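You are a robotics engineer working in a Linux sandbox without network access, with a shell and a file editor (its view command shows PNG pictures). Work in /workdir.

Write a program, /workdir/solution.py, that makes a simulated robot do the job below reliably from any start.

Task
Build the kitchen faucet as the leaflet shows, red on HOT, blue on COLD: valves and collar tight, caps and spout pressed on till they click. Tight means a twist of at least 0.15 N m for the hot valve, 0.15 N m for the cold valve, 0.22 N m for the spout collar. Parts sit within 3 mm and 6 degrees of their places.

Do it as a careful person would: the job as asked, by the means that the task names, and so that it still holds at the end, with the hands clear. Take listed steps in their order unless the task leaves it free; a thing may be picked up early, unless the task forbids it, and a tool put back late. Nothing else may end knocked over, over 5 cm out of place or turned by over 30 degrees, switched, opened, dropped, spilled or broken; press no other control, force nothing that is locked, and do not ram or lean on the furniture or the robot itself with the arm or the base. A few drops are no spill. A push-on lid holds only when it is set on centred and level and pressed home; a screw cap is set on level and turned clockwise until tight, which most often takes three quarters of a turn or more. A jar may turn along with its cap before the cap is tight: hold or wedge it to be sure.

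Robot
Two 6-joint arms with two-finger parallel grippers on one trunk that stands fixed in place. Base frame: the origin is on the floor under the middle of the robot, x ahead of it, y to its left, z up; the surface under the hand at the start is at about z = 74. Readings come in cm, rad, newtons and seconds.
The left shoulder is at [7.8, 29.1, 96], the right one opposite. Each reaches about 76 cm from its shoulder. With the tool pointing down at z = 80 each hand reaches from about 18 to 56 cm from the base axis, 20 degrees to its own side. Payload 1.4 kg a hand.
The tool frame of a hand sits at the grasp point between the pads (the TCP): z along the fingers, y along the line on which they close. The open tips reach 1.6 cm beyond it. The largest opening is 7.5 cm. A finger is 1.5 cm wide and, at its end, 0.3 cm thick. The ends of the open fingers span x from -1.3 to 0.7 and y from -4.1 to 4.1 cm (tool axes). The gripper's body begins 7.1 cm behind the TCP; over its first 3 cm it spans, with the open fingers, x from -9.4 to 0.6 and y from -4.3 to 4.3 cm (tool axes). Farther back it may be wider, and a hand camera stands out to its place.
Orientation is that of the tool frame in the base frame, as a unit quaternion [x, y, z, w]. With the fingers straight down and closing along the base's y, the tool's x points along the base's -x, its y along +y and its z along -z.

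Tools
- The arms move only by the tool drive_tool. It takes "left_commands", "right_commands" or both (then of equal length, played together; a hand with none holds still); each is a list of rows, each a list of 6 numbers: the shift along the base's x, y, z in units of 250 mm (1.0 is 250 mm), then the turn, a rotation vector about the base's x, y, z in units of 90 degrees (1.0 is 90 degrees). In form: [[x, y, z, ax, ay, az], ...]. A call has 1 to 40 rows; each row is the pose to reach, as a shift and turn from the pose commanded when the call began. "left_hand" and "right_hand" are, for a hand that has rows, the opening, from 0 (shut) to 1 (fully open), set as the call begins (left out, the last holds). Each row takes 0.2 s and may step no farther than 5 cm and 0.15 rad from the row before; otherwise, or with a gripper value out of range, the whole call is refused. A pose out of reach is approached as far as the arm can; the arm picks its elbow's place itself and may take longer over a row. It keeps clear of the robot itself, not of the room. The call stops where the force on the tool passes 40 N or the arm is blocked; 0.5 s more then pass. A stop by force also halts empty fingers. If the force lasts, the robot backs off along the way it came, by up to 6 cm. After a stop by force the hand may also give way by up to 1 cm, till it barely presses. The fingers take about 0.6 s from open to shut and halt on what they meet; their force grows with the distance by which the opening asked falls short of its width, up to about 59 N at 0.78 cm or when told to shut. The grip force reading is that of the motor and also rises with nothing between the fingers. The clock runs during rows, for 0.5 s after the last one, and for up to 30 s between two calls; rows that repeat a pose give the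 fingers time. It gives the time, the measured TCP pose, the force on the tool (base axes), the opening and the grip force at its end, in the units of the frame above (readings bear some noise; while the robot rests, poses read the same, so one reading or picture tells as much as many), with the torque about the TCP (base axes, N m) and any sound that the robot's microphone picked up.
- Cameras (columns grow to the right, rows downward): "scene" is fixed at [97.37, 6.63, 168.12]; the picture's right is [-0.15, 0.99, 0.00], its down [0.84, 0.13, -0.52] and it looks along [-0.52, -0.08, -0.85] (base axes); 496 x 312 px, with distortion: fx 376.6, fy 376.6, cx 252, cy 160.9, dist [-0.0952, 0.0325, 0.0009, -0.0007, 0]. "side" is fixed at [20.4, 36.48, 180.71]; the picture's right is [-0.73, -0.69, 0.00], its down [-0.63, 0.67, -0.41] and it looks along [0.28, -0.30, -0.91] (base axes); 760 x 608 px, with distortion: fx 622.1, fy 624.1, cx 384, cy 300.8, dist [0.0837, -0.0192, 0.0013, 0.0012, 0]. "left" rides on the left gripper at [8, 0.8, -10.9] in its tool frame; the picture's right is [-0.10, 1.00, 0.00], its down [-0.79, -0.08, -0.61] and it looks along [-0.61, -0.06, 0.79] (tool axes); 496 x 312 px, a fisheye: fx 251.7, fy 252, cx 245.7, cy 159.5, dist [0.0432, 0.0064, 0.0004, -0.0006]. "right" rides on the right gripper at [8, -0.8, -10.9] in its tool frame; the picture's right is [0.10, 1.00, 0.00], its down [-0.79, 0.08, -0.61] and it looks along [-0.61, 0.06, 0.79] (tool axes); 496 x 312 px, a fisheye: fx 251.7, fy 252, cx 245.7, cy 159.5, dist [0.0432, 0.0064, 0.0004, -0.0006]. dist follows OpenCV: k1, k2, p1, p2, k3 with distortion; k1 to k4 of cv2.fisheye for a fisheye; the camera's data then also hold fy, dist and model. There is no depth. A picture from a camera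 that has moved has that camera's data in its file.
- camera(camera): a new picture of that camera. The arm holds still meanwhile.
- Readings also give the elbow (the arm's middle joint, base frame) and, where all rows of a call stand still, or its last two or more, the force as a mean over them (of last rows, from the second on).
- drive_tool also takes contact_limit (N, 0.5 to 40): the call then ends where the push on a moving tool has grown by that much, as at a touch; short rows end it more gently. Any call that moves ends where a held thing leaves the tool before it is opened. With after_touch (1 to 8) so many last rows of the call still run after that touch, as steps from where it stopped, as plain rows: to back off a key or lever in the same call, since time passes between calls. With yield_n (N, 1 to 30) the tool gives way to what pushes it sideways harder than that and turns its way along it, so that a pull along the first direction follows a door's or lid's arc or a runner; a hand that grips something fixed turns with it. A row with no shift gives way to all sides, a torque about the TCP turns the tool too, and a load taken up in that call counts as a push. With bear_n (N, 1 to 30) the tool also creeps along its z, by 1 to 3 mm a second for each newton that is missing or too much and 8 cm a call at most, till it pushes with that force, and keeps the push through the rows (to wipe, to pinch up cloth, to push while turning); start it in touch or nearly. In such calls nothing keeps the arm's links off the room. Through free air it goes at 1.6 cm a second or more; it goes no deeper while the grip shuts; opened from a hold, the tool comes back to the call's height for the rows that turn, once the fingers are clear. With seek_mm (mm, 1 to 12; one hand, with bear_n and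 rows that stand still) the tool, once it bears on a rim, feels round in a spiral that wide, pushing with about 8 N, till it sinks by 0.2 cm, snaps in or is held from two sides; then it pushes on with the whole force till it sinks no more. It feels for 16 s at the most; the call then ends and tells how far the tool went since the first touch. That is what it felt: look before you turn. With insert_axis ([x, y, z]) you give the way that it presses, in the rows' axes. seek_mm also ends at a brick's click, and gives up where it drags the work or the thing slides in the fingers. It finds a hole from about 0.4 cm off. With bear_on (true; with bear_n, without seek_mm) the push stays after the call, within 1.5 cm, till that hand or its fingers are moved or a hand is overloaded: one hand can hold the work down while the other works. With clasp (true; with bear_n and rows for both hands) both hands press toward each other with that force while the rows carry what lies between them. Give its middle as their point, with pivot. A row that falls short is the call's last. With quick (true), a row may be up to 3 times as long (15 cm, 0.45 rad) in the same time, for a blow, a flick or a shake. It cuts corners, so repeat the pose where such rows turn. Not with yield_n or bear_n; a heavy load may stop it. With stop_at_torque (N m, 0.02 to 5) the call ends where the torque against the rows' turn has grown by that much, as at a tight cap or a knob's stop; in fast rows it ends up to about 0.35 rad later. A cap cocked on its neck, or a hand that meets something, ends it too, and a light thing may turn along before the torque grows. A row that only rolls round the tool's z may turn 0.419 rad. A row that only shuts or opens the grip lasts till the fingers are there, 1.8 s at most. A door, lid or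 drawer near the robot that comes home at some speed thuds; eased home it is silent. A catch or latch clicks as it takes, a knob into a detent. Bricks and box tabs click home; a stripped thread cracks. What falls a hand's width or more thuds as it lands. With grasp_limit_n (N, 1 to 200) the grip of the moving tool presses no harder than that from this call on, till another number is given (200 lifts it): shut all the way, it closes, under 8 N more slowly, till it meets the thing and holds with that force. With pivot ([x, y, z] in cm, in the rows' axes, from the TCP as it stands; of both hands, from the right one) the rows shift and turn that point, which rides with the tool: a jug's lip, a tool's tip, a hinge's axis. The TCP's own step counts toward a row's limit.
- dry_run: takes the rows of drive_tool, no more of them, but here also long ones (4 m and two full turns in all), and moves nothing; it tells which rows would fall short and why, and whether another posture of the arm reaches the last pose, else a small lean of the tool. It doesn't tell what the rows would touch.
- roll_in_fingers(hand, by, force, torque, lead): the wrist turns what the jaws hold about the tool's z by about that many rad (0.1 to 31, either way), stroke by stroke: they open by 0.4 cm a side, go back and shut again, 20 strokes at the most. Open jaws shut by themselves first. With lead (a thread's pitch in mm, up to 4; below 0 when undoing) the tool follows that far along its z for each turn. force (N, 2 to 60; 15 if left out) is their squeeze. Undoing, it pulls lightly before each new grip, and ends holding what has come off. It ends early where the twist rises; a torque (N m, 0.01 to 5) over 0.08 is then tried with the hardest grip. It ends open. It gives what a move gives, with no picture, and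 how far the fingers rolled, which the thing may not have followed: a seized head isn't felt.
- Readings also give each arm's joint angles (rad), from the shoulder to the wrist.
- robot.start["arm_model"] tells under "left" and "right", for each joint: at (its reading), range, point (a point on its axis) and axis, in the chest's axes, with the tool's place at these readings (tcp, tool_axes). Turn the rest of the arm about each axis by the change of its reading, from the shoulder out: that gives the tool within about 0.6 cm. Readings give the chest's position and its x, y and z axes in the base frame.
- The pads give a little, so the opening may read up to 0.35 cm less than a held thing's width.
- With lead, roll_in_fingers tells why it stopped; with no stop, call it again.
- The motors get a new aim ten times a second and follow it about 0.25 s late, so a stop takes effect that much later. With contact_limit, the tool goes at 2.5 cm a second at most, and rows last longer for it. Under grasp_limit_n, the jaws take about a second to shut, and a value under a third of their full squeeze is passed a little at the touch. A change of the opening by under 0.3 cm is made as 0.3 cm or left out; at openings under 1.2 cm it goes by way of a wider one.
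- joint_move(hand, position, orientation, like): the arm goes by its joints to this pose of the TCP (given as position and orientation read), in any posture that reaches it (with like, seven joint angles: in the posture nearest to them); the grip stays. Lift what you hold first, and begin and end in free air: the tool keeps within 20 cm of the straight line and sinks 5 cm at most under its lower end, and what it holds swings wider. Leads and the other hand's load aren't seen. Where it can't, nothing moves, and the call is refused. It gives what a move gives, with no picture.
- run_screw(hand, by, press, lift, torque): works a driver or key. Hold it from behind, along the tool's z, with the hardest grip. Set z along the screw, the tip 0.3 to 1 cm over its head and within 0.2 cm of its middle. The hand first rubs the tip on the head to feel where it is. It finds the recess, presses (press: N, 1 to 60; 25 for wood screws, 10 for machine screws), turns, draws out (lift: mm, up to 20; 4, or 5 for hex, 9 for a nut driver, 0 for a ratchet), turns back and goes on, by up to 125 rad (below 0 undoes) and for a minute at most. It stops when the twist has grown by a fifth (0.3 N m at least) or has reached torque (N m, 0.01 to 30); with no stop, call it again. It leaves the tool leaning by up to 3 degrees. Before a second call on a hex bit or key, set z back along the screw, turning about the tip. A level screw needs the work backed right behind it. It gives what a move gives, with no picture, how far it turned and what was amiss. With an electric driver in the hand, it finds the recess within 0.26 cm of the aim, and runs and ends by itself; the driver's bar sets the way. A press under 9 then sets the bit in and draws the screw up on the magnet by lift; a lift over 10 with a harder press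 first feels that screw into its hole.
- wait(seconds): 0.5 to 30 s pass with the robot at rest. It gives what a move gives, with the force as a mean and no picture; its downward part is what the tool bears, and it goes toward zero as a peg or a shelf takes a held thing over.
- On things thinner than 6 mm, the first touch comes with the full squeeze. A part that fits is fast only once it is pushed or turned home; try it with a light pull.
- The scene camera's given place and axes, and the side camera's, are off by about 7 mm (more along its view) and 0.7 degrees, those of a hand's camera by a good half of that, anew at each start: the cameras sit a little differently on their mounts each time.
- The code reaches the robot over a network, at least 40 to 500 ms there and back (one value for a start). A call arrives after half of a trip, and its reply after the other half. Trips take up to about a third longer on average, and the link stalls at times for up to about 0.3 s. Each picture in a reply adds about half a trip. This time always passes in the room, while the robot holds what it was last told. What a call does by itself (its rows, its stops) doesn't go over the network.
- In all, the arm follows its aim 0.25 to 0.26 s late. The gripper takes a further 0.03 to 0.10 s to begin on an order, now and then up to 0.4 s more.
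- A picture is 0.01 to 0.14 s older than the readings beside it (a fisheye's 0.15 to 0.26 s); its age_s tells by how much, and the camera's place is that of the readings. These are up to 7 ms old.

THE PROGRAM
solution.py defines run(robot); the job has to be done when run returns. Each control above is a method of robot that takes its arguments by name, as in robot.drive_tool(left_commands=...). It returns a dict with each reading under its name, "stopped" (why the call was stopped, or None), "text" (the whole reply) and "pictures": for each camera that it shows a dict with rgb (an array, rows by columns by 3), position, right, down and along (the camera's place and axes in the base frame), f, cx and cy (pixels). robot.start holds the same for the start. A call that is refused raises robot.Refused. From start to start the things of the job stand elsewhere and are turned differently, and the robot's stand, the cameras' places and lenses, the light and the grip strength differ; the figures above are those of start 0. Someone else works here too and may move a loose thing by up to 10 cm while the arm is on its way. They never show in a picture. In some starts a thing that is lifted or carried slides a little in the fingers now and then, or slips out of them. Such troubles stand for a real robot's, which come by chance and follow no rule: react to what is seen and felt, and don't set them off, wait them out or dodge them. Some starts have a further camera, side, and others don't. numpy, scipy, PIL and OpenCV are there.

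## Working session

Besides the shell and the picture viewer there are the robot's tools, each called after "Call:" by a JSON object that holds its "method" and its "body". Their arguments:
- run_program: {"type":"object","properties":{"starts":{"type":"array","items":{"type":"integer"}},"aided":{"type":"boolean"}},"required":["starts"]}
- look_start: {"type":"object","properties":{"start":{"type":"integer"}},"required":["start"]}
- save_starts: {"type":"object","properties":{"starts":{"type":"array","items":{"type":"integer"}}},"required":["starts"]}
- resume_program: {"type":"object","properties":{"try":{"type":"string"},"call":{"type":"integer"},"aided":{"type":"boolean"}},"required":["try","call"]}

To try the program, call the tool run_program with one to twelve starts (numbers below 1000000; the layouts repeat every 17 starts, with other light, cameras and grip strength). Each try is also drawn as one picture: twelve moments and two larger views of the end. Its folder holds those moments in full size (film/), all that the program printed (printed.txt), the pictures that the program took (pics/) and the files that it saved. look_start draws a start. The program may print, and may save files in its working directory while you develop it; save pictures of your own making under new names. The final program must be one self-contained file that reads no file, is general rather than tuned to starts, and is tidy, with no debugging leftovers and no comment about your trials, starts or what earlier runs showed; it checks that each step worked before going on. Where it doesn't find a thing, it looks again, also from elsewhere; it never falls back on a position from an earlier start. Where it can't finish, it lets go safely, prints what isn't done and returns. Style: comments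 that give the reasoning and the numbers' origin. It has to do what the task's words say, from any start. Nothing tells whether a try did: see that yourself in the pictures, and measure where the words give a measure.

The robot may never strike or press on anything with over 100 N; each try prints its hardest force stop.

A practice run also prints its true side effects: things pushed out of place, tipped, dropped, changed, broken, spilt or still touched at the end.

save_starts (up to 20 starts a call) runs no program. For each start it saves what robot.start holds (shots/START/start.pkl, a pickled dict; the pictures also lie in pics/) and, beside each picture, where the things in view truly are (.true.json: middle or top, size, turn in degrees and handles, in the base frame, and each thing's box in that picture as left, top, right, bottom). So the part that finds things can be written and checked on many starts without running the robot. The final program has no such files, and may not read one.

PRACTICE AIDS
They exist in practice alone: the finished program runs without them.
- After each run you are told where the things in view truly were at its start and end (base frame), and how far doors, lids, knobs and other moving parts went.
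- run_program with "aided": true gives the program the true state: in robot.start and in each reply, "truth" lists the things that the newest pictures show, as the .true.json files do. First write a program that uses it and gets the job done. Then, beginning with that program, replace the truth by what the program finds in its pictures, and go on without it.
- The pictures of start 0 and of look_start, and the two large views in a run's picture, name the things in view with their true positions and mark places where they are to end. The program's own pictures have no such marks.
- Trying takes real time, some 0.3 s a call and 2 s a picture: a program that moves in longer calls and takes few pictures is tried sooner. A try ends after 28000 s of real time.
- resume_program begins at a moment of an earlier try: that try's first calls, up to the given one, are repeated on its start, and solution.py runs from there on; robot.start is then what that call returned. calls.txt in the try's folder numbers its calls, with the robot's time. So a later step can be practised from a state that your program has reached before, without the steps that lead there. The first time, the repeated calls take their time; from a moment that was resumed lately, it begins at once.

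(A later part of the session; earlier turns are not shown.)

Call:
{"method": "run_program", "body": {"starts": [99,100,101,102,103,104,105,106,107,108,109,110], "aided": true}}

```text
start 99: the program ran to its end; ended at 2331 s after 1314 calls; force stops 0; side effects: none; picture: runs/036_start99/film.png
truly, at the start (base frame, cm): jumper washer middle [33.4, 29.2, 75.4], turned 166.0 degrees; valve shroud middle [32.6, 20.8, 76.6], turned 109.0 degrees; cross handle middle [32.3, 3.9, 74.8], turned -94.0 degrees; jumper washer middle [53.9, 4.5, 75.4], turned -143.0 degrees; valve shroud middle [24.5, 29.7, 76.6], turned 96.0 degrees; cross handle middle [28.4, -27.7, 74.8], turned -130.0 degrees; spout seal middle [23.2, 2.8, 74.2], turned -90.0 degrees; hot valve middle [53.5, 16.0, 75.3], turned -26.0 degrees; hot index cap middle [47.9, -20.2, 74.8], turned 135.0 degrees; cold valve middle [24.4, 15.5, 75.3], turned 162.0 degrees; cold index cap middle [34.1, -7.2, 74.8], turned 60.0 degrees; spout collar middle [21.6, 8.8, 75.7], turned 173.0 degrees; swan neck spout middle [46.8, -36.5, 83.5], turned -104.0 degrees; valve board middle [46.5, 29.0, 75.2], turned -90.0 degrees; spout board middle [46.7, -33.4, 75.6], turned -104.0 degrees; faucet leaflet middle [71.6, 13.2, 87.3], turned -87.0 degrees
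truly, at the end (base frame, cm): jumper washer middle [43.5, -10.2, 80.2], turned 113.0 degrees; valve shroud middle [43.6, -10.1, 81.0], turned 67.0 degrees; cross handle middle [43.5, 10.2, 84.4], turned 91.0 degrees; jumper washer middle [43.5, 10.2, 80.2], turned -140.0 degrees; valve shroud middle [43.5, 10.2, 81.0], turned 68.0 degrees; cross handle middle [43.5, -10.1, 84.4], turned -91.0 degrees; spout seal middle [23.2, 2.8, 74.2], turned -90.0 degrees; hot valve middle [43.5, 10.2, 82.8], turned -150.0 degrees; hot index cap middle [61.7, 6.7, 75.0], turned 30.0 degrees; cold valve middle [43.5, -10.2, 82.8], turned -134.0 degrees; cold index cap middle [34.1, -7.2, 74.8], turned 60.0 degrees; spout collar middle [21.6, 8.8, 75.7], turned 173.0 degrees; swan neck spout middle [46.4, -36.9, 83.5], turned -102.0 degrees; valve board middle [46.5, 29.0, 75.2], turned -90.0 degrees; spout board middle [46.4, -33.5, 75.6], turned -104.0 degrees
Setback: dev drop hot washer
Setback: dev drop hot valve
Setback: the handle doesn't show where it should
Setback: the handle isn't where it was
Setback: dev drop hot handle
Setback: dev drop hot cap
Giving up: no hot cap was found
Not done: hot cap, cold cap, seal, collar, spout

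start 100: the program ran to its end; ended at 2249 s after 1393 calls; force stops 0; side effects: none; picture: runs/036_start100/film.png
truly, at the start (base frame, cm): jumper washer middle [57.2, 33.9, 75.4], turned -25.0 degrees; valve shroud middle [37.0, 34.2, 76.6], turned 122.0 degrees; cross handle middle [55.8, -7.2, 74.8], turned -117.0 degrees; jumper washer middle [24.5, 27.7, 75.4], turned 70.0 degrees; valve shroud middle [32.8, 23.4, 76.6], turned 2.0 degrees; cross handle middle [23.8, -10.5, 74.8], turned 73.0 degrees; spout seal middle [28.2, -21.1, 74.2], turned 28.0 degrees; hot valve middle [59.0, 28.7, 75.3], turned -180.0 degrees; hot index cap middle [28.9, 0.1, 74.8], turned 162.0 degrees; cold valve middle [48.0, 23.0, 76.3], turned -26.0 degrees; cold index cap middle [34.4, -13.1, 74.8], turned 2.0 degrees; spout collar middle [28.0, 13.9, 75.7], turned 33.0 degrees; swan neck spout middle [54.3, -32.5, 83.5], turned -90.0 degrees; valve board middle [45.5, 29.1, 75.2], turned -90.0 degrees; spout board middle [53.5, -29.5, 75.6], turned -90.0 degrees
truly, at the end (base frame, cm): jumper washer middle [43.5, 10.2, 80.2], turned -54.0 degrees; valve shroud middle [43.5, 10.2, 81.0], turned 76.0 degrees; cross handle middle [43.5, 10.2, 84.4], turned -89.0 degrees; jumper washer middle [43.4, -10.2, 80.2], turned 117.0 degrees; valve shroud middle [43.5, -10.2, 81.0], turned 2.0 degrees; cross handle middle [43.5, -10.1, 84.4], turned 2.0 degrees; spout seal middle [16.8, -1.4, 74.2], turned 27.0 degrees; hot valve middle [43.5, 10.2, 82.8], turned -133.0 degrees; hot index cap middle [43.5, 10.2, 86.0], turned -168.0 degrees; cold valve middle [43.5, -10.2, 82.8], turned 103.0 degrees; cold index cap middle [43.5, -10.2, 86.0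], turned -3.0 degrees; spout collar middle [28.0, 13.9, 75.7], turned 33.0 degrees; swan neck spout middle [54.3, -32.5, 83.5], turned -90.0 degrees; valve board middle [45.5, 28.6, 75.2], turned -91.0 degrees; spout board middle [53.5, -29.5, 75.6], turned -90.0 degrees
Setback: dev drop hot valve
Setback: dev drop cold valve
Setback: the shroud is out of reach
Setback: stopped in row 4 (left hand): the held thing left the tool; the commanded pose is
Setback: dev drop cold cap
Setback: the seal doesn't show where it should
Setback: the seal isn't where it was
Setback: the seal is out of reach
Setback: the seal is out of reach
Setback: the seal is out of reach
Setback: the seal isn't where it was
Setback: the seal isn't where it was
Giving up: it went wrong too often
Not done: seal, collar, spout

start 101: the program ran to its end; ended at 2950 s after 1791 calls; force stops 0; side effects: none; picture: runs/036_start101/film.png
truly, at the start (base frame, cm): jumper washer middle [63.0, 21.3, 75.4], turned 58.0 degrees; valve shroud middle [39.8, 21.9, 76.6], turned -68.0 degrees; cross handle middle [41.3, -6.4, 74.8], turned 2.0 degrees; jumper washer middle [43.5, 29.5, 75.4], turned 111.0 degrees; valve shroud middle [41.1, 37.3, 76.6], turned 41.0 degrees; cross handle middle [33.6, -15.6, 74.8], turned -58.0 degrees; spout seal middle [32.7, -2.6, 74.2], turned -7.0 degrees; hot valve middle [54.5, 45.5, 75.3], turned 36.0 degrees; hot index cap middle [67.2, -10.7, 74.8], turned 96.0 degrees; cold valve middle [29.0, 20.0, 75.3], turned -94.0 degrees; cold index cap middle [39.1, 1.7, 74.8], turned 163.0 degrees; spout collar middle [39.6, 14.5, 75.7], turned -124.0 degrees; swan neck spout middle [56.9, -29.4, 83.5], turned -72.0 degrees; valve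 board middle [56.5, 34.0, 75.2], turned -90.0 degrees; spout board middle [55.2, -26.8, 75.6], turned -72.0 degrees
truly, at the end (base frame, cm): jumper washer middle [53.5, -5.2, 80.2], turned -117.0 degrees; valve shroud middle [53.6, 15.1, 81.0], turned -68.0 degrees; cross handle middle [53.5, 15.2, 84.4], turned 92.0 degrees; jumper washer middle [53.5, 15.2, 80.2], turned 41.0 degrees; valve shroud middle [53.5, -5.2, 81.0], turned 69.0 degrees; cross handle middle [53.5, -5.2, 84.4], turned -92.0 degrees; spout seal middle [53.5, 4.9, 78.6], turned 3.0 degrees; hot valve middle [53.5, 15.1, 82.8], turned 166.0 degrees; hot index cap middle [53.5, 15.1, 86.0], turned 122.0 degrees; cold valve middle [53.5, -5.2, 82.8], turned 148.0 degrees; cold index cap middle [53.5, -5.2, 86.0], turned -179.0 degrees; spout collar middle [53.5, 5.0, 81.3], turned 134.0 degrees; swan neck spout middle [48.0, 5.2, 90.1], turned -92.0 degrees; spout board middle [54.8, -26.7, 75.6], turned -72.0 degrees; valve board middle [56.5, 34.0, 75.2], turned -90.0 degrees
truly, parts that move: tea box lid turns from 0 (shut) to 150 (open) degrees: -0 at the start, -0 to -0 on the way, -0 at the end
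Setback: the washer isn't where it was
Setback: dev drop cold washer
Setback: stopped in row 24 (left hand): the held thing left the tool; the commanded pose i
Setback: dev drop hot shroud
Setback: dev drop cold handle
Setback: dev drop cold cap
The faucet is built.

start 102: the program ran to its end; ended at 2218 s after 1412 calls; force stops 0; side effects: mixer index cold is still touched; picture: runs/036_start102/film.png
truly, at the start (base frame, cm): jumper washer middle [47.2, 17.1, 75.4], turned 38.0 degrees; valve shroud middle [60.0, 43.0, 76.6], turned -166.0 degrees; cross handle middle [33.1, -19.2, 74.8], turned -92.0 degrees; jumper washer middle [49.6, 31.9, 75.4], turned 157.0 degrees; valve shroud middle [33.9, 35.2, 76.6], turned 42.0 degrees; cross handle middle [63.7, 2.5, 74.8], turned -162.0 degrees; spout seal middle [54.6, -19.0, 74.2], turned -76.0 degrees; hot valve middle [69.2, 14.2, 75.3], turned 27.0 degrees; hot index cap middle [58.4, -18.9, 74.8], turned 150.0 degrees; cold valve middle [29.1, 17.0, 75.3], turned 100.0 degrees; cold index cap middle [32.6, -4.6, 74.8], turned 77.0 degrees; spout collar middle [40.0, 24.6, 75.7], turned -15.0 degrees; swan neck spout middle [60.7, -36.0, 83.5], turned -78.0 degrees; valve board middle [56.5, 29.0, 75.2], turned -90.0 degrees
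truly, at the end (base frame, cm): valve shroud middle [53.5, 10.2, 81.0], turned 164.0 degrees; cross handle middle [53.5, -10.2, 84.4], turned -178.0 degrees; jumper washer middle [53.6, -10.1, 80.2], turned -36.0 degrees; valve shroud middle [53.5, -10.1, 81.0], turned -93.0 degrees; cross handle middle [53.5, 10.1, 84.4], turned -88.0 degrees; spout seal middle [54.6, -19.0, 74.2], turned -76.0 degrees; hot valve middle [53.5, 10.1, 82.8], turned 136.0 degrees; hot index cap middle [53.5, 10.1, 86.0], turned -180.0 degrees; cold valve middle [53.5, -10.2, 82.8], turned 30.0 degrees; cold index cap middle [13.2, 1.8, 14.8], turned -36.0 degrees; spout collar middle [40.0, 24.6, 75.7], turned -15.0 degrees; swan neck spout middle [60.7, -36.0, 83.5], turned -78.0 degrees; valve board middle [56.5, 29.1, 75.2], turned -90.0 degrees; spout board middle [59.2, -33.2, 75.6], turned -78.0 degrees
truly, parts that move: tea box lid turns from 0 (shut) to 150 (open) degrees: -0 at the start, -0 to -0 on the way, -0 at the end
Setback: dev drop hot washer
Setback: dev drop cold valve
Setback: dev drop cold shroud
Setback: dev drop cold cap
Giving up: no cold cap was found
Not done: cold cap, seal, collar, spout

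start 103: the program ran to its end; ended at 2211 s after 1538 calls; force stops 0; side effects: none; picture: runs/036_start103/film.png
truly, at the start (base frame, cm): jumper washer middle [34.0, 16.5, 75.4], turned -165.0 degrees; valve shroud middle [40.5, 27.2, 76.6], turned -21.0 degrees; cross handle middle [37.8, -12.5, 74.8], turned -20.0 degrees; jumper washer middle [68.9, 29.7, 75.4], turned -19.0 degrees; valve shroud middle [37.7, 40.7, 76.6], turned 148.0 degrees; cross handle middle [28.1, 0.1, 74.8], turned -65.0 degrees; spout seal middle [52.1, -17.0, 74.2], turned 128.0 degrees; hot valve middle [39.9, -1.2, 75.3], turned -71.0 degrees; hot index cap middle [35.3, 8.7, 74.8], turned -102.0 degrees; cold valve middle [32.4, 23.8, 75.3], turned 109.0 degrees; cold index cap middle [41.8, 18.1, 74.8], turned 132.0 degrees; spout collar middle [27.0, -11.0, 75.7], turned 59.0 degrees; swan neck spout middle [44.0, -35.0, 83.5], turned -87.0 degrees; spout board middle [43.0, -32.0, 75.6], turned -87.0 degrees; valve board middle [51.5, 29.0, 75.2], turned -90.0 degrees
truly, at the end (base frame, cm): valve shroud middle [48.5, -10.2, 81.0], turned -92.0 degrees; cross handle middle [48.5, -10.2, 84.4], turned -1.0 degrees; valve shroud middle [48.5, 10.1, 81.0], turned 104.0 degrees; cross handle middle [48.5, 10.2, 84.4], turned 1.0 degrees; spout seal middle [48.5, 0.0, 78.6], turned -78.0 degrees; hot valve middle [48.5, 10.2, 82.8], turned 99.0 degrees; hot index cap middle [48.5, 10.2, 86.0], turned -99.0 degrees; cold index cap middle [48.5, -10.2, 86.0], turned -123.0 degrees; spout collar middle [48.5, 0.0, 81.3], turned 144.0 degrees; swan neck spout middle [43.0, 0.0, 90.1], turned -90.0 degrees; spout board middle [42.7, -32.0,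 75.6], turned -87.0 degrees; valve board middle [52.5, 29.2, 75.2], turned -89.0 degrees
Setback: dev drop hot washer
Setback: dev drop cold washer
Setback: dev drop hot valve
Setback: dev drop cold shroud
Setback: dev drop hot handle
Setback: dev drop cold cap
Setback: dev drop seal
The faucet is built.

start 104: the program ran to its end; ended at 2203 s after 1340 calls; force stops 0; side effects: none; picture: runs/036_start104/film.png
truly, at the start (base frame, cm): jumper washer middle [32.2, 22.0, 75.4], turned -146.0 degrees; valve shroud middle [26.3, 26.6, 76.6], turned -107.0 degrees; cross handle middle [28.0, -5.8, 74.8], turned -90.0 degrees; jumper washer middle [50.6, 3.6, 75.4], turned -127.0 degrees; valve shroud middle [20.5, -4.6, 76.6], turned -111.0 degrees; cross handle middle [26.3, -17.6, 74.8], turned 41.0 degrees; spout seal middle [48.7, -22.4, 74.2], turned 147.0 degrees; hot valve middle [18.4, 14.5, 75.3], turned -132.0 degrees; hot index cap middle [28.4, 2.9, 74.8], turned -91.0 degrees; cold valve middle [47.8, 12.0, 75.3], turned -61.0 degrees; cold index cap middle [21.4, 2.5, 74.8], turned 34.0 degrees; spout collar middle [24.7, -28.2, 75.7], turned -165.0 degrees; swan neck spout middle [41.6, -39.0, 83.5], turned -95.0 degrees; valve board middle [41.5, 24.0, 75.2], turned -90.0 degrees; spout board middle [41.0, -36.0, 75.6], turned -95.0 degrees; faucet leaflet middle [65.6, 2.7, 87.3], turned -88.0 degrees
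truly, at the end (base frame, cm): jumper washer middle [38.5, 5.1, 80.2], turned -159.0 degrees; valve shroud middle [38.5, 5.1, 81.0], turned -102.0 degrees; cross handle middle [38.5, 5.1, 84.4], turned 1.0 degrees; jumper washer middle [38.5, -15.2, 80.2], turned -122.0 degrees; valve shroud middle [38.5, -15.2, 81.0], turned -50.0 degrees; cross handle middle [38.5, -15.2, 84.4], turned 90.0 degrees; spout seal middle [38.5, -5.0, 78.6], turned -158.0 degrees; hot index cap middle [38.5, 5.2, 86.0], turned -75.0 degrees; cold valve middle [38.5, -15.2, 82.8], turned 179.0 degrees; cold index cap middle [38.5, -15.2, 86.0], turned -70.0 degrees; spout collar middle [38.5, -5.0, 81.3], turned -52.0 degrees; swan neck spout middle [33.0, -5.2, 90.1], turned -88.0 degrees; spout board middle [40.9, -35.8, 75.6], turned -95.0 degrees; valve board middle [41.5, 24.0, 75.2], turned -90.0 degrees
Setback: dev drop hot valve
Setback: dev drop cold valve
Setback: dev drop hot shroud
Setback: dev drop cold handle
Setback: dev drop seal
Setback: dev drop collar
The faucet is built.

start 105: the program ran to its end; ended at 2509 s after 1445 calls; force stops 0; side effects: none; picture: runs/036_start105/film.png
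truly, at the start (base frame, cm): jumper washer middle [31.3, 25.9, 75.4], turned 54.0 degrees; valve shroud middle [55.0, 32.6, 76.6], turned 117.0 degrees; cross handle middle [24.3, -9.7, 74.8], turned -111.0 degrees; jumper washer middle [30.1, 1.4, 75.4], turned 74.0 degrees; valve shroud middle [34.6, 12.1, 76.6], turned 67.0 degrees; cross handle middle [21.6, 1.7, 74.8], turned 96.0 degrees; spout seal middle [38.1, -37.6, 74.2], turned 96.0 degrees; hot valve middle [23.2, 32.3, 75.3], turned -88.0 degrees; hot index cap middle [52.9, 2.0, 74.8], turned -111.0 degrees; cold valve middle [18.9, 23.2, 75.3], turned -172.0 degrees; cold index cap middle [55.4, -3.6, 74.8], turned 75.0 degrees; spout collar middle [24.8, 11.1, 75.7], turned -111.0 degrees; swan neck spout middle [50.4, -33.5, 83.5], turned -69.0 degrees; spout board middle [48.5, -31.0, 75.6], turned -69.0 degrees; valve board middle [46.5, 24.0, 75.2], turned -90.0 degrees
truly, at the end (base frame, cm): jumper washer middle [43.5, 5.2, 80.2], turned 39.0 degrees; valve shroud middle [43.5, -15.1, 81.0], turned -137.0 degrees; cross handle middle [43.5, -15.2, 84.4], turned 179.0 degrees; jumper washer middle [43.5, -15.2, 80.2], turned 49.0 degrees; valve shroud middle [43.5, 5.1, 81.0], turned 67.0 degrees; cross handle middle [43.5, 5.1, 84.4], turned 2.0 degrees; spout seal middle [43.5, -5.0, 78.6], turned 175.0 degrees; hot index cap middle [43.5, 5.2, 86.0], turned -96.0 degrees; cold index cap middle [43.5, -15.2, 86.0], turned 90.0 degrees; spout collar middle [43.5, -5.0, 81.3], turned 150.0 degrees; swan neck spout middle [38.0, -5.1, 90.1], turned -89.0 degrees; valve board middle [46.5, 24.2, 75.2], turned -90.0 degrees; spout board middle [48.5, -31.0, 75.6], turned -69.0 degrees
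Setback: dev drop hot valve
Setback: dev drop cold valve
Setback: dev drop hot shroud
Setback: dev drop cold shroud
Setback: dev drop cold handle
Setback: dev drop cold cap
The faucet is built.

start 106: the program ran to its end; ended at 2801 s after 1738 calls; force stops 0; side effects: none; picture: runs/036_start106/film.png
truly, at the start (base frame, cm): jumper washer middle [42.2, 32.3, 75.4], turned -42.0 degrees; valve shroud middle [20.2, 29.6, 76.6], turned -154.0 degrees; cross handle middle [30.8, -10.5, 74.8], turned 91.0 degrees; jumper washer middle [29.0, 23.8, 75.4], turned 175.0 degrees; valve shroud middle [33.4, 0.0, 76.6], turned -96.0 degrees; cross handle middle [28.7, 13.7, 74.8], turned 176.0 degrees; spout seal middle [25.0, -2.7, 74.2], turned -153.0 degrees; hot valve middle [61.9, 40.0, 75.3], turned 169.0 degrees; hot index cap middle [56.9, 5.2, 74.8], turned -58.0 degrees; cold valve middle [58.5, 11.2, 75.3], turned -167.0 degrees; cold index cap middle [20.2, 7.6, 74.8], turned -137.0 degrees; spout collar middle [55.1, 20.5, 75.7], turned -83.0 degrees; swan neck spout middle [39.9, -31.2, 83.5], turned -75.0 degrees; spout board middle [38.3, -28.5, 75.6], turned -75.0 degrees; valve board middle [53.6, 34.4, 75.2], turned -105.0 degrees
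truly, at the end (base frame, cm): valve shroud middle [43.5, 15.1, 81.0], turned -168.0 degrees; cross handle middle [43.5, -5.2, 84.4], turned -2.0 degrees; jumper washer middle [43.5, -5.2, 80.2], turned 29.0 degrees; valve shroud middle [43.6, -5.2, 81.0], turned -81.0 degrees; cross handle middle [43.5, 15.2, 84.4], turned -178.0 degrees; spout seal middle [43.5, 5.0, 78.6], turned -145.0 degrees; hot valve middle [43.5, 15.2, 82.8], turned -90.0 degrees; hot index cap middle [43.5, 15.2, 86.0], turned 61.0 degrees; cold valve middle [43.5, -5.2, 82.8], turned 0.0 degrees; cold index cap middle [43.5, -5.2, 86.0], turned 151.0 degrees; spout collar middle [43.5, 5.0, 81.3], turned 82.0 degrees; swan neck spout middle [38.0, 5.0, 90.1], turned -90.0 degrees; spout board middle [38.3, -28.5, 75.6], turned -75.0 degrees; valve board middle [53.1, 33.9, 75.2], turned -106.0 degrees
Setback: dev drop cold washer
Setback: dev drop hot valve
Setback: dev drop cold valve
Setback: dev drop cold shroud
Setback: dev drop hot handle
Setback: dev drop cold handle
Setback: dev drop hot cap
Setback: dev drop cold cap
Setback: stopped in row 6 (right hand): the held thing left the tool; the commanded pose i
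Setback: dev drop collar
The faucet is built.

start 107: the program ran to its end; ended at 1827 s after 1108 calls; force stops 0; side effects: mixer shroud on the floor; picture: runs/036_start107/film.png
truly, at the start (base frame, cm): jumper washer middle [44.8, 12.0, 75.4], turned 30.0 degrees; valve shroud middle [34.8, 10.8, 76.6], turned -51.0 degrees; cross handle middle [40.2, -16.6, 74.8], turned -163.0 degrees; jumper washer middle [47.6, 30.0, 75.4], turned -95.0 degrees; valve shroud middle [40.4, 24.1, 76.6], turned 156.0 degrees; cross handle middle [44.6, -27.6, 74.8], turned 50.0 degrees; spout seal middle [63.6, -29.9, 75.2], turned -98.0 degrees; hot valve middle [61.5, 32.2, 75.3], turned 141.0 degrees; hot index cap middle [37.0, -34.8, 74.8], turned 173.0 degrees; cold valve middle [29.5, 29.7, 75.3], turned -44.0 degrees; cold index cap middle [61.2, -17.9, 74.8], turned -141.0 degrees; spout collar middle [39.6, -4.1, 75.7], turned -118.0 degrees; swan neck spout middle [67.7, -36.5, 83.5], turned -54.0 degrees; valve board middle [56.5, 24.2, 75.2], turned -83.0 degrees
truly, at the end (base frame, cm): jumper washer middle [53.4, -15.2, 80.2], turned -113.0 degrees; valve shroud middle [53.6, 5.2, 81.0], turned -28.0 degrees; cross handle middle [40.2, -16.6, 74.8], turned -163.0 degrees; jumper washer middle [53.5, 5.2, 80.2], turned -126.0 degrees; valve shroud middle [-8.9, 33.8, 2.1], turned -48.0 degrees; cross handle middle [44.6, -27.6, 74.8], turned 50.0 degrees; spout seal middle [63.6, -29.9, 75.2], turned -98.0 degrees; hot valve middle [53.5, 5.1, 82.8], turned -61.0 degrees; hot index cap middle [37.0, -34.8, 74.8], turned 173.0 degrees; cold valve middle [53.5, -15.2, 82.8], turned 89.0 degrees; cold index cap middle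 [40.5, 3.7, 74.8], turned -97.0 degrees; spout collar middle [39.6, -4.1, 75.7], turned -118.0 degrees; swan neck spout middle [67.7, -36.5, 83.5], turned -54.0 degrees; valve board middle [57.4, 24.7, 75.2], turned -77.0 degrees
truly, parts that move: tea box lid turns from 0 (shut) to 150 (open) degrees: -0 at the start, -0 to -0 on the way, -0 at the end
Setback: dev drop cold washer
Setback: stopped in row 9 (right hand): the held thing left the tool; the commanded pose i
Setback: dev drop hot valve
Setback: dev drop hot shroud
Setback: stopped in row 4 (left hand): the held thing left the tool; the commanded pose is
Giving up: no shroud was found
Not done: cold shroud, hot handle, cold handle, hot cap, cold cap, seal, collar, spout

start 108: the program ran to its end; ended at 3031 s after 2016 calls; force stops 0; side effects: none; picture: runs/036_start108/film.png
truly, at the start (base frame, cm): jumper washer middle [57.0, 44.5, 75.4], turned 66.0 degrees; valve shroud middle [35.1, 39.2, 76.6], turned 4.0 degrees; cross handle middle [36.5, 7.5, 74.8], turned -141.0 degrees; jumper washer middle [42.5, 17.6, 75.4], turned 160.0 degrees; valve shroud middle [46.4, -4.2, 76.6], turned -47.0 degrees; cross handle middle [33.3, -5.7, 74.8], turned 163.0 degrees; spout seal middle [28.7, -19.2, 74.8], turned 45.0 degrees; hot valve middle [64.9, 36.6, 75.3], turned -123.0 degrees; hot index cap middle [43.1, 44.1, 74.8], turned 73.0 degrees; cold valve middle [51.7, 25.9, 75.4], turned -115.0 degrees; cold index cap middle [41.4, 32.8, 74.8], turned 35.0 degrees; spout collar middle [34.5, 27.1, 75.7], turned -7.0 degrees; swan neck spout middle [40.9, -26.7, 83.5], turned -89.0 degrees; spout board middle [40.0, -23.7, 75.6], turned -89.0 degrees; valve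 board middle [54.8, 33.2, 75.2], turned -96.0 degrees
truly, at the end (base frame, cm): jumper washer middle [53.5, 15.2, 80.2], turned 36.0 degrees; valve shroud middle [53.5, 15.1, 81.0], turned -98.0 degrees; cross handle middle [53.5, 15.1, 84.4], turned 2.0 degrees; jumper washer middle [53.4, -5.1, 80.2], turned 144.0 degrees; valve shroud middle [53.5, -5.1, 81.0], turned 134.0 degrees; cross handle middle [53.5, -5.2, 84.4], turned -1.0 degrees; spout seal middle [53.5, 5.0, 78.6], turned 131.0 degrees; hot valve middle [53.5, 15.1, 82.8], turned -44.0 degrees; hot index cap middle [53.5, 15.1, 86.0], turned -132.0 degrees; cold valve middle [53.5, -5.2, 82.8], turned 45.0 degrees; cold index cap middle [53.5, -5.2, 86.0], turned 3.0 degrees; spout collar middle [53.5, 5.0, 81.3], turned 153.0 degrees; swan neck spout middle [48.0, 5.0, 90.1], turned -90.0 degrees; spout board middle [39.7, -23.7, 75.6], turned -90.0 degrees; valve board middle [53.9, 33.4, 75.2], turned -95.0 degrees
Setback: dev drop hot valve
Setback: dev drop cold valve
Setback: the fingers met something on their way to the cold valve
Setback: the fingers met something on their way to the cold valve
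Setback: dev drop hot shroud
Setback: dev drop cold shroud
Setback: dev drop hot handle
Setback: dev drop hot cap
Setback: dev drop seal
The faucet is built.

start 109: the program ran to its end; ended at 2578 s after 1391 calls; force stops 0; side effects: none; picture: runs/036_start109/film.png
truly, at the start (base frame, cm): jumper washer middle [33.4, 24.8, 75.4], turned 8.0 degrees; valve shroud middle [22.2, 10.2, 76.6], turned 2.0 degrees; cross handle middle [51.5, -15.0, 74.8], turned -171.0 degrees; jumper washer middle [31.8, 14.6, 75.4], turned -60.0 degrees; valve shroud middle [32.8, 36.4, 76.6], turned 98.0 degrees; cross handle middle [31.6, -36.7, 74.8], turned 120.0 degrees; spout seal middle [25.3, -23.2, 74.2], turned 2.0 degrees; hot valve middle [39.6, 13.6, 75.3], turned -172.0 degrees; hot index cap middle [19.8, -29.2, 74.8], turned -9.0 degrees; cold valve middle [24.5, 33.4, 75.3], turned 115.0 degrees; cold index cap middle [33.6, 7.2, 74.8], turned -135.0 degrees; spout collar middle [33.0, -2.5, 75.7], turned 41.0 degrees; swan neck spout middle [51.5, -39.1, 83.5], turned -90.0 degrees; valve board middle [46.5, 24.0, 75.2], turned -90.0 degrees; spout board middle [50.7, -36.1, 75.6], turned -90.0 degrees; faucet leaflet middle [70.2, 10.1, 87.3], turned -101.0 degrees
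truly, at the end (base frame, cm): jumper washer middle [43.5, -15.2, 80.2], turned -67.0 degrees; valve shroud middle [43.5, -15.1, 81.0], turned -1.0 degrees; cross handle middle [43.5, 5.1, 84.4], turned -178.0 degrees; jumper washer middle [43.5, 5.1, 80.2], turned -61.0 degrees; valve shroud middle [43.5, 5.2, 81.0], turned 66.0 degrees; cross handle middle [43.5, -15.2, 84.4], turned 89.0 degrees; spout seal middle [43.5, -5.1, 78.6], turned -2.0 degrees; hot valve middle [43.5, 5.2, 82.8], turned -105.0 degrees; hot index cap middle [43.5, 5.2, 86.0], turned -143.0 degrees; cold valve middle [43.5, -15.2, 82.8], turned 119.0 degrees; cold index cap middle [43.5, -15.2, 86.0], turned -166.0 degrees; spout collar middle [43.5, -5.0, 81.3], turned 157.0 degrees; swan neck spout middle [38.0, -5.1, 90.1], turned -89.0 degrees; valve board middle [45.8, 24.1, 75.2], turned -95.0 degrees; spout board middle [50.6, -36.1, 75.6], turned -90.0 degrees
Setback: dev drop hot washer
Setback: dev drop cold valve
Setback: dev drop cold shroud
Setback: dev drop hot handle
Setback: dev drop cold handle
Setback: dev drop hot cap
Setback: dev drop collar
The faucet is built.

start 110: the program ran to its end; ended at 2333 s after 1523 calls; force stops 0; side effects: none; picture: runs/036_start110/film.png
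truly, at the start (base frame, cm): jumper washer middle [18.7, 13.6, 75.4], turned -109.0 degrees; valve shroud middle [24.8, 47.0, 76.6], turned 26.0 degrees; cross handle middle [25.3, -31.0, 74.8], turned -173.0 degrees; jumper washer middle [23.4, 30.3, 75.4], turned -149.0 degrees; valve shroud middle [25.1, 18.7, 76.6], turned 65.0 degrees; cross handle middle [21.3, -9.8, 74.8], turned -75.0 degrees; spout seal middle [25.7, -7.0, 74.2], turned -61.0 degrees; hot valve middle [49.5, 36.1, 75.3], turned -97.0 degrees; hot index cap middle [24.4, 1.5, 74.8], turned 110.0 degrees; cold valve middle [42.0, 44.6, 75.3], turned 12.0 degrees; cold index cap middle [21.1, 39.2, 74.8], turned -131.0 degrees; spout collar middle [30.3, 8.2, 75.7], turned -168.0 degrees; swan neck spout middle [47.4, -27.2, 83.5], turned -91.0 degrees; valve board middle [41.5, 34.0, 75.2], turned -90.0 degrees; spout board middle [46.6, -24.2, 75.6], turned -91.0 degrees; faucet leaflet middle [65.2, 18.0, 87.3], turned -93.0 degrees
truly, at the end (base frame, cm): jumper washer middle [38.4, -5.1, 80.2], turned -105.0 degrees; valve shroud middle [38.6, 15.2, 81.0], turned -20.0 degrees; cross handle middle [38.5, -5.1, 84.4], turned -91.0 degrees; valve shroud middle [38.6, -5.2, 81.0], turned 6.0 degrees; cross handle middle [38.5, 15.1, 84.4], turned 92.0 degrees; spout seal middle [38.5, 5.0, 78.6], turned 11.0 degrees; hot valve middle [38.5, 15.2, 82.8], turned 135.0 degrees; hot index cap middle [38.5, 15.2, 86.0], turned 141.0 degrees; cold valve middle [38.5, -5.2, 82.8], turned -105.0 degrees; cold index cap middle [38.5, -5.2, 86.0], turned 59.0 degrees; spout collar middle [38.5, 5.0, 81.3], turned 18.0 degrees; swan neck spout middle [33.0, 5.0, 90.1], turned -90.0 degrees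; valve board middle [41.5, 34.0, 75.2], turned -90.0 degrees; spout board middle [46.5, -24.1, 75.6], turned -92.0 degrees
Setback: dev drop cold washer
Setback: dev drop cold valve
Setback: the cold valve doesn't show where it should
Setback: the cold valve isn't where it was
Setback: dev drop hot shroud
Setback: the fingers met something on their way to the handle
Setback: dev drop hot handle
Setback: dev drop hot cap
Setback: dev drop cold cap
Setback: dev drop seal
Setback: dev drop collar
The faucet is built.
```

```bash
cd /workdir; sed -n '/STEP hot cap/,$p' runs/036_start99/log.txt | cut -c1-250; echo; sed -n '/STEP seal/,$p' runs/036_start100/log.txt | cut -c1-220; grep -B8 -A3 "shroud is out of reach" runs/036_start100/log.txt | cut -c1-220;  echo; sed -n '/STEP cold shroud/,$p' runs/036_start107/log.txt | cut -c1-220 | head -12
```

```text
[927 1577s] STEP hot cap
[927 1577s]    next_move hot cap right grip 0 cost 0.3 risk 0.0 tilt 30>30 from [ 49.41 -18.14  74.77] rest None
[934 1591s]    inspect pic 162 1.10 0.86/51 0.87/51 moved [-0.05  0.04 -0.03] err [ 0.03  0.04 -0.06] tilt 0/0 true [47.9, -20.2, 74.8] yaw 135.0
[934 1591s]    next_move hot cap right grip 0 cost 0.3 risk 0.0 tilt 30>30 from [ 49.36 -18.1   74.74] rest None
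[943 1607s]    take pic 163 0.86/51 0.86/51 0.78/52 width 1.84 force 49.4 hold [0.69 0.   1.82]
[945 1614s]    ! None heard: thud
[945 1614s] dev drop at [46.83  7.62 88.59]
[945 1614s]    insert SETBACK dev drop hot cap
[945 1614s] >> Setback: dev drop hot cap
[969 1649s]    search pic 170 for ['hot cap'] near [46.83  7.62 88.59] {'reach': np.float64(11.077032961426898)} found [] truth [('hot index cap', [61.7, 6.7, 75.0], 127)]
[969 1649s] STEP hot cap
[975 1659s]    check pic 172 BLIND False rating 0.18 0.13/46 0.22/51 off [-0.57 -0.14 -0.43] err [-18.82   3.35  10.52] tilt 3/127 true [61.7, 6.7, 75.0] yaw 30.0
[995 1699s]    search_faucet pic 178 for ['hot cap'] found [] truth [('hot index cap', [61.7, 6.7, 75.0], 127)]
[1071 1835s]    search pic 203 for ['hot cap'] near None {'away': 30.0} found [] truth [('hot index cap', [61.7, 6.7, 75.0], 127)]
[1091 1879s]    search_faucet pic 209 for ['hot cap'] found [] truth [('hot index cap', [61.7, 6.7, 75.0], 127)]
[1188 2068s]    search pic 241 for ['hot cap'] near None {'away': 24.0} found [] truth [('hot index cap', [61.7, 6.7, 75.0], 127)]
[1208 2112s]    search_faucet pic 247 for ['hot cap'] found [] truth [('hot index cap', [61.7, 6.7, 75.0], 127)]
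[1313 2321s]    search pic 281 for ['hot cap'] near None {'away': 20.0} found [] truth [('hot index cap', [61.7, 6.7, 75.0], 127)]
[1313 2321s] >> Giving up: no hot cap was found
[1314 2330s] >> Not done: hot cap, cold cap, seal, collar, spout
[1314 2330s] END cpu 180 MB 319 pics 281

[1050 1587s] STEP seal
[1050 1587s]    next_move seal right grip 0 cost 0.4 risk 0.2 tilt 8>13 from [ 27.36 -21.3   74.17] rest None
[1058 1601s]    inspect pic 200 1.30 0.78/115 0.82/115 moved [ 0.33  0.34 -0.03] err [-0.02 -0.13 -0.06] tilt 0/0 true [28.2, -21.1, 74.2] yaw 28.0
[1058 1601s]    next_move seal right grip 0 cost 0.4 risk 0.3 tilt 7>13 from [ 27.7  -20.96  74.14] rest None
[1062 1608s]    take SETBACK the seal doesn't show where it should
[1062 1608s] >> Setback: the seal doesn't show where it should
[1062 1608s] STEP seal
[1062 1608s]    next_move seal right grip 1 cost 0.6 risk 0.4 tilt 8>13 from [ 27.7  -20.96  74.14] rest None
[1073 1629s]    inspect SETBACK the seal isn't where it was
[1073 1629s] >> Setback: the seal isn't where it was
[1085 1646s]    search pic 208 for ['seal'] near [ 27.7  -20.96  74.14] {'reach': np.float64(11.652271164185825)} found [('seal', 1.25, [19.3, -19.0, 74.2])] truth [('spout seal', [20.1, -18.9, 74.2], 0)]
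[1085 1646s] STEP seal
[1085 1646s]    next_move seal left grip 3 cost 40.1 risk 37.6 tilt 53>45 from [ 19.28 -18.98  74.18] rest (array([29.85, -5.7 , 74.  ]), np.True_)
[1093 1668s]    inspect pic 210 1.12 0.70/107 0.68/74 moved [ 0.07 -0.06  0.12] err [-0.25 -0.32  0.11] tilt 0/0 true [20.1, -18.9, 74.2] yaw 32.0
[1093 1668s]    next_move seal left grip 3 cost 36.2 risk 33.7 tilt 53>45 from [ 19.35 -19.04  74.31] rest (array([29.85, -5.7 , 74.  ]), np.True_)
[1102 1695s]    shove seal most 30.7 True pic 210 from [ 19.35 -19.04  74.31] by [2.6  9.65 0.  ]
[1102 1695s]    next_move seal left grip 1 cost 0.3 risk 0.0 tilt 0>10 from [21.96 -9.4  74.31] rest None
[1109 1711s]    inspect pic 212 1.07 0.77/113 0.51/82 moved [-2.95 -2.95 -0.02] err [-0.11 -0.23  0.09] tilt 0/0 true [19.7, -12.3, 74.2] yaw 46.0
[1109 1711s]    next_move seal left grip 3 cost 55.2 risk 52.6 tilt 53>45 from [ 19.01 -12.35  74.29] rest (array([29.85, -5.7 , 74.  ]), np.True_)
[1119 1738s]    shove seal most 49.6 True pic 212 from [ 19.01 -12.35  74.29] by [2.63 9.65 0.  ]
[1119 1738s]    next_move seal left grip 1 cost 0.4 risk 0.2 tilt 0>10 from [21.64 -2.7  74.29] rest None
[1126 1754s]    inspect pic 214 1.07 0.74/113 0.54/81 moved [-2.87 -4.04 -0.04] err [-0.19 -0.11  0.05] tilt 0/0 true [19.6, -6.8, 74.2] yaw 53.0
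[1126 1754s]    next_move seal left grip 3 cost 68.7 risk 66.2 tilt 53>45 from [18.77 -6.74 74.25] rest (array([29.85, -5.7 , 74.  ]), np.True_)
[1136 1775s]    approach FAILED [ 0.29 -4.63  0.31]
[1138 1777s]    shove seal most 63.2 True pic 214 from [18.77 -6.74 74.25] by [0.23 2.37 0.  ]
[1138 1777s]    next_move seal left grip 3 cost 55.7 risk 53.2 tilt 53>45 from [19.01 -4.37 74.25] rest (array([29.85, -5.7 , 74.  ]), np.True_)
[1145 1790s]    inspect pic 216 1.09 0.77/107 0.52/72 moved [-0.73  0.04  0.01] err [-0.26 -0.    0.06] tilt 0/0 true [19.2, -4.5, 74.2] yaw 45.0
[1145 1790s]    next_move seal left grip 3 cost 76.8 risk 74.3 tilt 52>45 from [18.28 -4.33 74.26] rest (array([29.85, -5.7 , 74.  ]), np.True_)
[1145 1790s] >> Setback: the seal is out of reach
[1153 1808s]    search pic 218 for ['seal'] near [18.28 -4.33 74.26] {'reach': np.float64(11.652271164185825)} found [('seal', 1.0, [18.2, -4.3, 74.2])] truth [('spout seal', [19.2, -4.5, 74.2], 0)]
[1153 1808s] STEP seal
[1153 1808s]    next_move seal left grip 3 cost 76.8 risk 74.3 tilt 53>45 from [18.25 -4.28 74.18] rest (array([29.85, -5.7 , 74.  ]), np.True_)
[1160 1826s]    inspect pic 220 0.83 0.72/99 0.53/72 moved [ 0.02 -0.08  0.06] err [-0.27 -0.03  0.05] tilt 0/0 true [19.2, -4.5, 74.2] yaw 45.0
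[1160 1826s]    next_move seal left grip 3 cost 76.8 risk 74.3 tilt 52>45 from [18.27 -4.36 74.25] rest (array([29.85, -5.7 , 74.  ]), np.True_)
[1171 1850s]    approach FAILED [-0.26 -0.5   0.23]
[1173 1852s]    shove seal most 71.3 True pic 220 from [18.27 -4.36 74.25] by [-0.23  4.5   0.  ]
[1173 1852s]    next_move seal left grip 3 cost 77.0 risk 74.5 tilt 52>45 from [18.04  0.14 74.25] rest (array([29.85, -5.7 , 74.  ]), np.True_)
[1181 1868s]    inspect pic 222 1.08 0.56/73 0.78/75 moved [ 0.19 -0.26 -0.  ] err [-0.17 -0.09  0.05] tilt 0/0 true [19.1, -0.2, 74.2] yaw 40.0
[1181 1868s]    next_move seal left grip 3 cost 77.0 risk 74.5 tilt 53>45 from [18.23 -0.12 74.25] rest (array([29.85, -5.7 , 74.  ]), np.True_)
[1195 1890s]    approach FAILED [ 0.69 -2.48  0.18]
[1197 1892s]    shove seal most 71.5 True pic 222 from [18.23 -0.12 74.25] by [-0.1   0.41  0.  ]
[1197 1892s]    next_move seal left grip 3 cost 77.1 risk 74.6 tilt 53>45 from [18.13  0.29 74.25] rest (array([29.85, -5.7 , 74.  ]), np.True_)
[1204 1902s]    inspect pic 224 1.04 0.77/75 0.52/73 moved [-0.12  0.45 -0.  ] err [-0.08 -0.02  0.05] tilt 0/0 true [18.8, 0.6, 74.2] yaw 37.0
[1204 1902s]    next_move seal left grip 3 cost 77.1 risk 74.6 tilt 52>45 from [18.01  0.74 74.25] rest (array([29.85, -5.7 , 74.  ]), np.True_)
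[1212 1924s]    approach FAILED [0.91 3.13 0.18]
[1214 1927s]    shove seal most 71.6 True pic 224 from [18.01  0.74 74.25] by [0. 0. 0.]
[1214 1927s]    next_move seal left grip 3 cost 77.1 risk 74.6 tilt 52>45 from [18.01  0.74 74.25] rest (array([29.85, -5.7 , 74.  ]), np.True_)
[1221 1943s]    inspect pic 226 1.06 0.78/72 0.53/73 moved [-0.13 -0.13 -0.  ] err [-0.11 -0.05  0.04] tilt 0/0 true [18.7, 0.5, 74.2] yaw 38.0
[1221 1943s]    next_move seal left grip 3 cost 77.8 risk 75.3 tilt 52>45 from [17.88  0.61 74.24] rest (array([29.85, -5.7 , 74.  ]), np.True_)
[1221 1943s] >> Setback: the seal is out of reach
[1227 1956s]    search pic 228 for ['seal'] near [17.88  0.61 74.24] {'reach': np.float64(11.652271164185825)} found [('seal', 1.15, [17.7, 0.7, 74.2])] truth [('spout seal', [18.7, 0.5, 74.2], 0)]
[1227 1956s] STEP seal
[1227 1956s]    next_move seal left grip 3 cost 84.9 risk 82.4 tilt 53>45 from [17.69  0.71 74.19] rest (array([29.85, -5.7 , 74.  ]), np.True_)
[1233 1966s]    inspect pic 230 0.82 0.73/75 0.54/73 moved [ 0.11 -0.18  0.05] err [-0.19 -0.14  0.04] tilt 0/0 true [18.7, 0.5, 74.2] yaw 38.0
[1233 1966s]    next_move seal left grip 3 cost 79.4 risk 76.9 tilt 52>45 from [17.8   0.53 74.24] rest (array([29.85, -5.7 , 74.  ]), np.True_)
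[1246 1986s]    ! None left hand out of reach, approached as far as the arm can: row 1 (row 1: the arm would meet the robot's body; short by 0.5 cm and 0.017 rad)
[1253 1992s]    shove seal most 73.9 True pic 230 from [17.8   0.53 74.24] by [-1.5  -2.52  0.  ]
[1253 1992s]    next_move seal left grip 3 cost 175.1 risk 172.6 tilt 52>45 from [16.29 -1.99 74.24] rest (array([29.85, -5.7 , 74.  ]), np.True_)
[1260 2005s]    inspect pic 232 0.82 0.44/74 0.58/70 moved [-0.45  0.59  0.02] err [-0.26 -0.15  0.06] tilt 0/0 true [16.8, -1.4, 74.2] yaw 27.0
[1260 2005s]    next_move seal left grip 3 cost 202.0 risk 199.5 tilt 52>45 from [15.85 -1.4  74.26] rest (array([29.85, -5.7 , 74.  ]), np.True_)
[1260 2005s]    shove seal most 196.5 False pic 232 from [15.85 -1.4  74.26] by [0. 0. 0.]
[1260 2005s]    shove seal most 196.5 False pic 232 from [15.85 -1.4  74.26] by [0. 0. 0.]
[1260 2005s] >> Setback: the seal is out of reach
[1268 2027s]    search pic 234 for ['seal'] near [15.85 -1.4  74.26] {'reach': np.float64(11.652271164185825)} found [] truth [('spout seal', [16.8, -1.4, 74.2], 0)]
[1268 2027s] STEP seal
[1275 2042s]    check pic 236 BLIND False rating 0.49 0.08/120 0.70/109 off [ 1.31 -0.04  2.01] err [28.16  1.35  6.34] tilt 51/0 true [16.8, -1.4, 74.2] yaw 27.0
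[1294 2076s]    search_faucet pic 242 for ['seal'] found [] truth [('spout seal', [16.8, -1.4, 74.2], 0)]
[1367 2195s]    search pic 266 for ['seal'] near None {'away': 30.0} found [('seal', 0.67, [15.9, -1.3, 74.3])] truth [('spout seal', [16.8, -1.4, 74.2], 0)]
[1367 2195s]    next_move seal left grip 3 cost 201.3 risk 198.8 tilt 52>45 from [15.86 -1.29 74.25] rest (array([29.85, -5.7 , 74.  ]), np.True_)
[1376 2213s]    inspect SETBACK the seal isn't where it was
[1376 2213s] >> Setback: the seal isn't where it was
[1382 2223s]    search pic 271 for ['seal'] near [15.86 -1.29 74.25] {'reach': np.float64(11.652271164185825)} found [('seal', 0.85, [15.9, -1.2, 74.2])] truth [('spout seal', [16.8, -1.4, 74.2], 0)]
[1382 2223s] STEP seal
[1382 2223s]    next_move seal left grip 3 cost 198.5 risk 196.0 tilt 53>45 from [15.91 -1.2  74.2 ] rest (array([29.85, -5.7 , 74.  ]), np.True_)
[1391 2239s]    inspect SETBACK the seal isn't where it was
[1391 2239s] >> Setback: the seal isn't where it was
[1391 2239s] >> Giving up: it went wrong too often
[1393 2249s] >> Not done: seal, collar, spout
[1393 2249s] END cpu 217 MB 341 pics 274
[597 942s]    check pic 101 True rating 1.08 0.51/178 0.42/119 off [0.11 0.03 0.17] err [ 0.09 -0.02  0.17] tilt 1/0 true [43.5, 10.2, 81.0] yaw 76.0
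[597 942s] STEP cold shroud
[597 942s]    next_move shroud left grip 0 cost 15.1 risk 11.8 tilt 15>0 from [63.81 25.85 76.12] rest (array([31.35, -8.29, 76.1 ]), np.False_)
[605 957s]    inspect pic 103 0.86 0.56/49 0.20/44 moved [ 0.03 -0.38  0.01] err [21.32 14.6  -4.88] tilt 90/0 true [43.5, 10.2, 81.0] yaw 76.0
[605 957s]    next_move shroud NONE
[605 957s]    shove shroud most inf False pic 103 from [63.84 25.47 76.12] by [0. 0. 0.]
[605 957s]    shove shroud most inf False pic 103 from [63.84 25.47 76.12] by [0. 0. 0.]
[605 957s]    shove shroud most inf False pic 103 from [63.84 25.47 76.12] by [0. 0. 0.]
[605 957s] >> Setback: the shroud is out of reach
[614 971s]    search pic 106 for ['shroud', 'handle'] near [63.84 25.47 76.12] {'reach': np.float64(13.238826948140325)} found [] truth [('valve shroud', [43.5, 10.2, 81.0], 0), ('cross handle', [61.0, -9.5, 74.8], 0), (
[614 971s] STEP cold shroud
[621 985s]    check pic 108 BLIND False rating 0.00 0.23/124 0.30/136 off [ 0.18 -0.91 -0.43] err [  0.28 -20.95  -0.45] tilt 7/0 true [43.5, 10.2, 81.0] yaw 76.0

[841 1369s] STEP cold shroud
[913 1485s]    search pic 177 for ['shroud'] near None {'away': 30.0} found [] truth [('valve shroud', [53.6, 5.2, 81.0], 0), ('valve shroud', [-8.9, 33.8, 2.1], 90)]
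[1004 1638s]    search pic 207 for ['shroud'] near None {'away': 24.0} found [] truth [('valve shroud', [53.6, 5.2, 81.0], 0), ('valve shroud', [-8.9, 33.8, 2.1], 90)]
[1107 1815s]    search pic 241 for ['shroud'] near None {'away': 20.0} found [] truth [('valve shroud', [53.6, 5.2, 81.0], 0), ('valve shroud', [-8.9, 33.8, 2.1], 90)]
[1107 1815s] >> Giving up: no shroud was found
[1108 1827s] >> Not done: cold shroud, hot handle, cold handle, hot cap, cold cap, seal, collar, spout
[1108 1827s] END cpu 155 MB 297 pics 241
```

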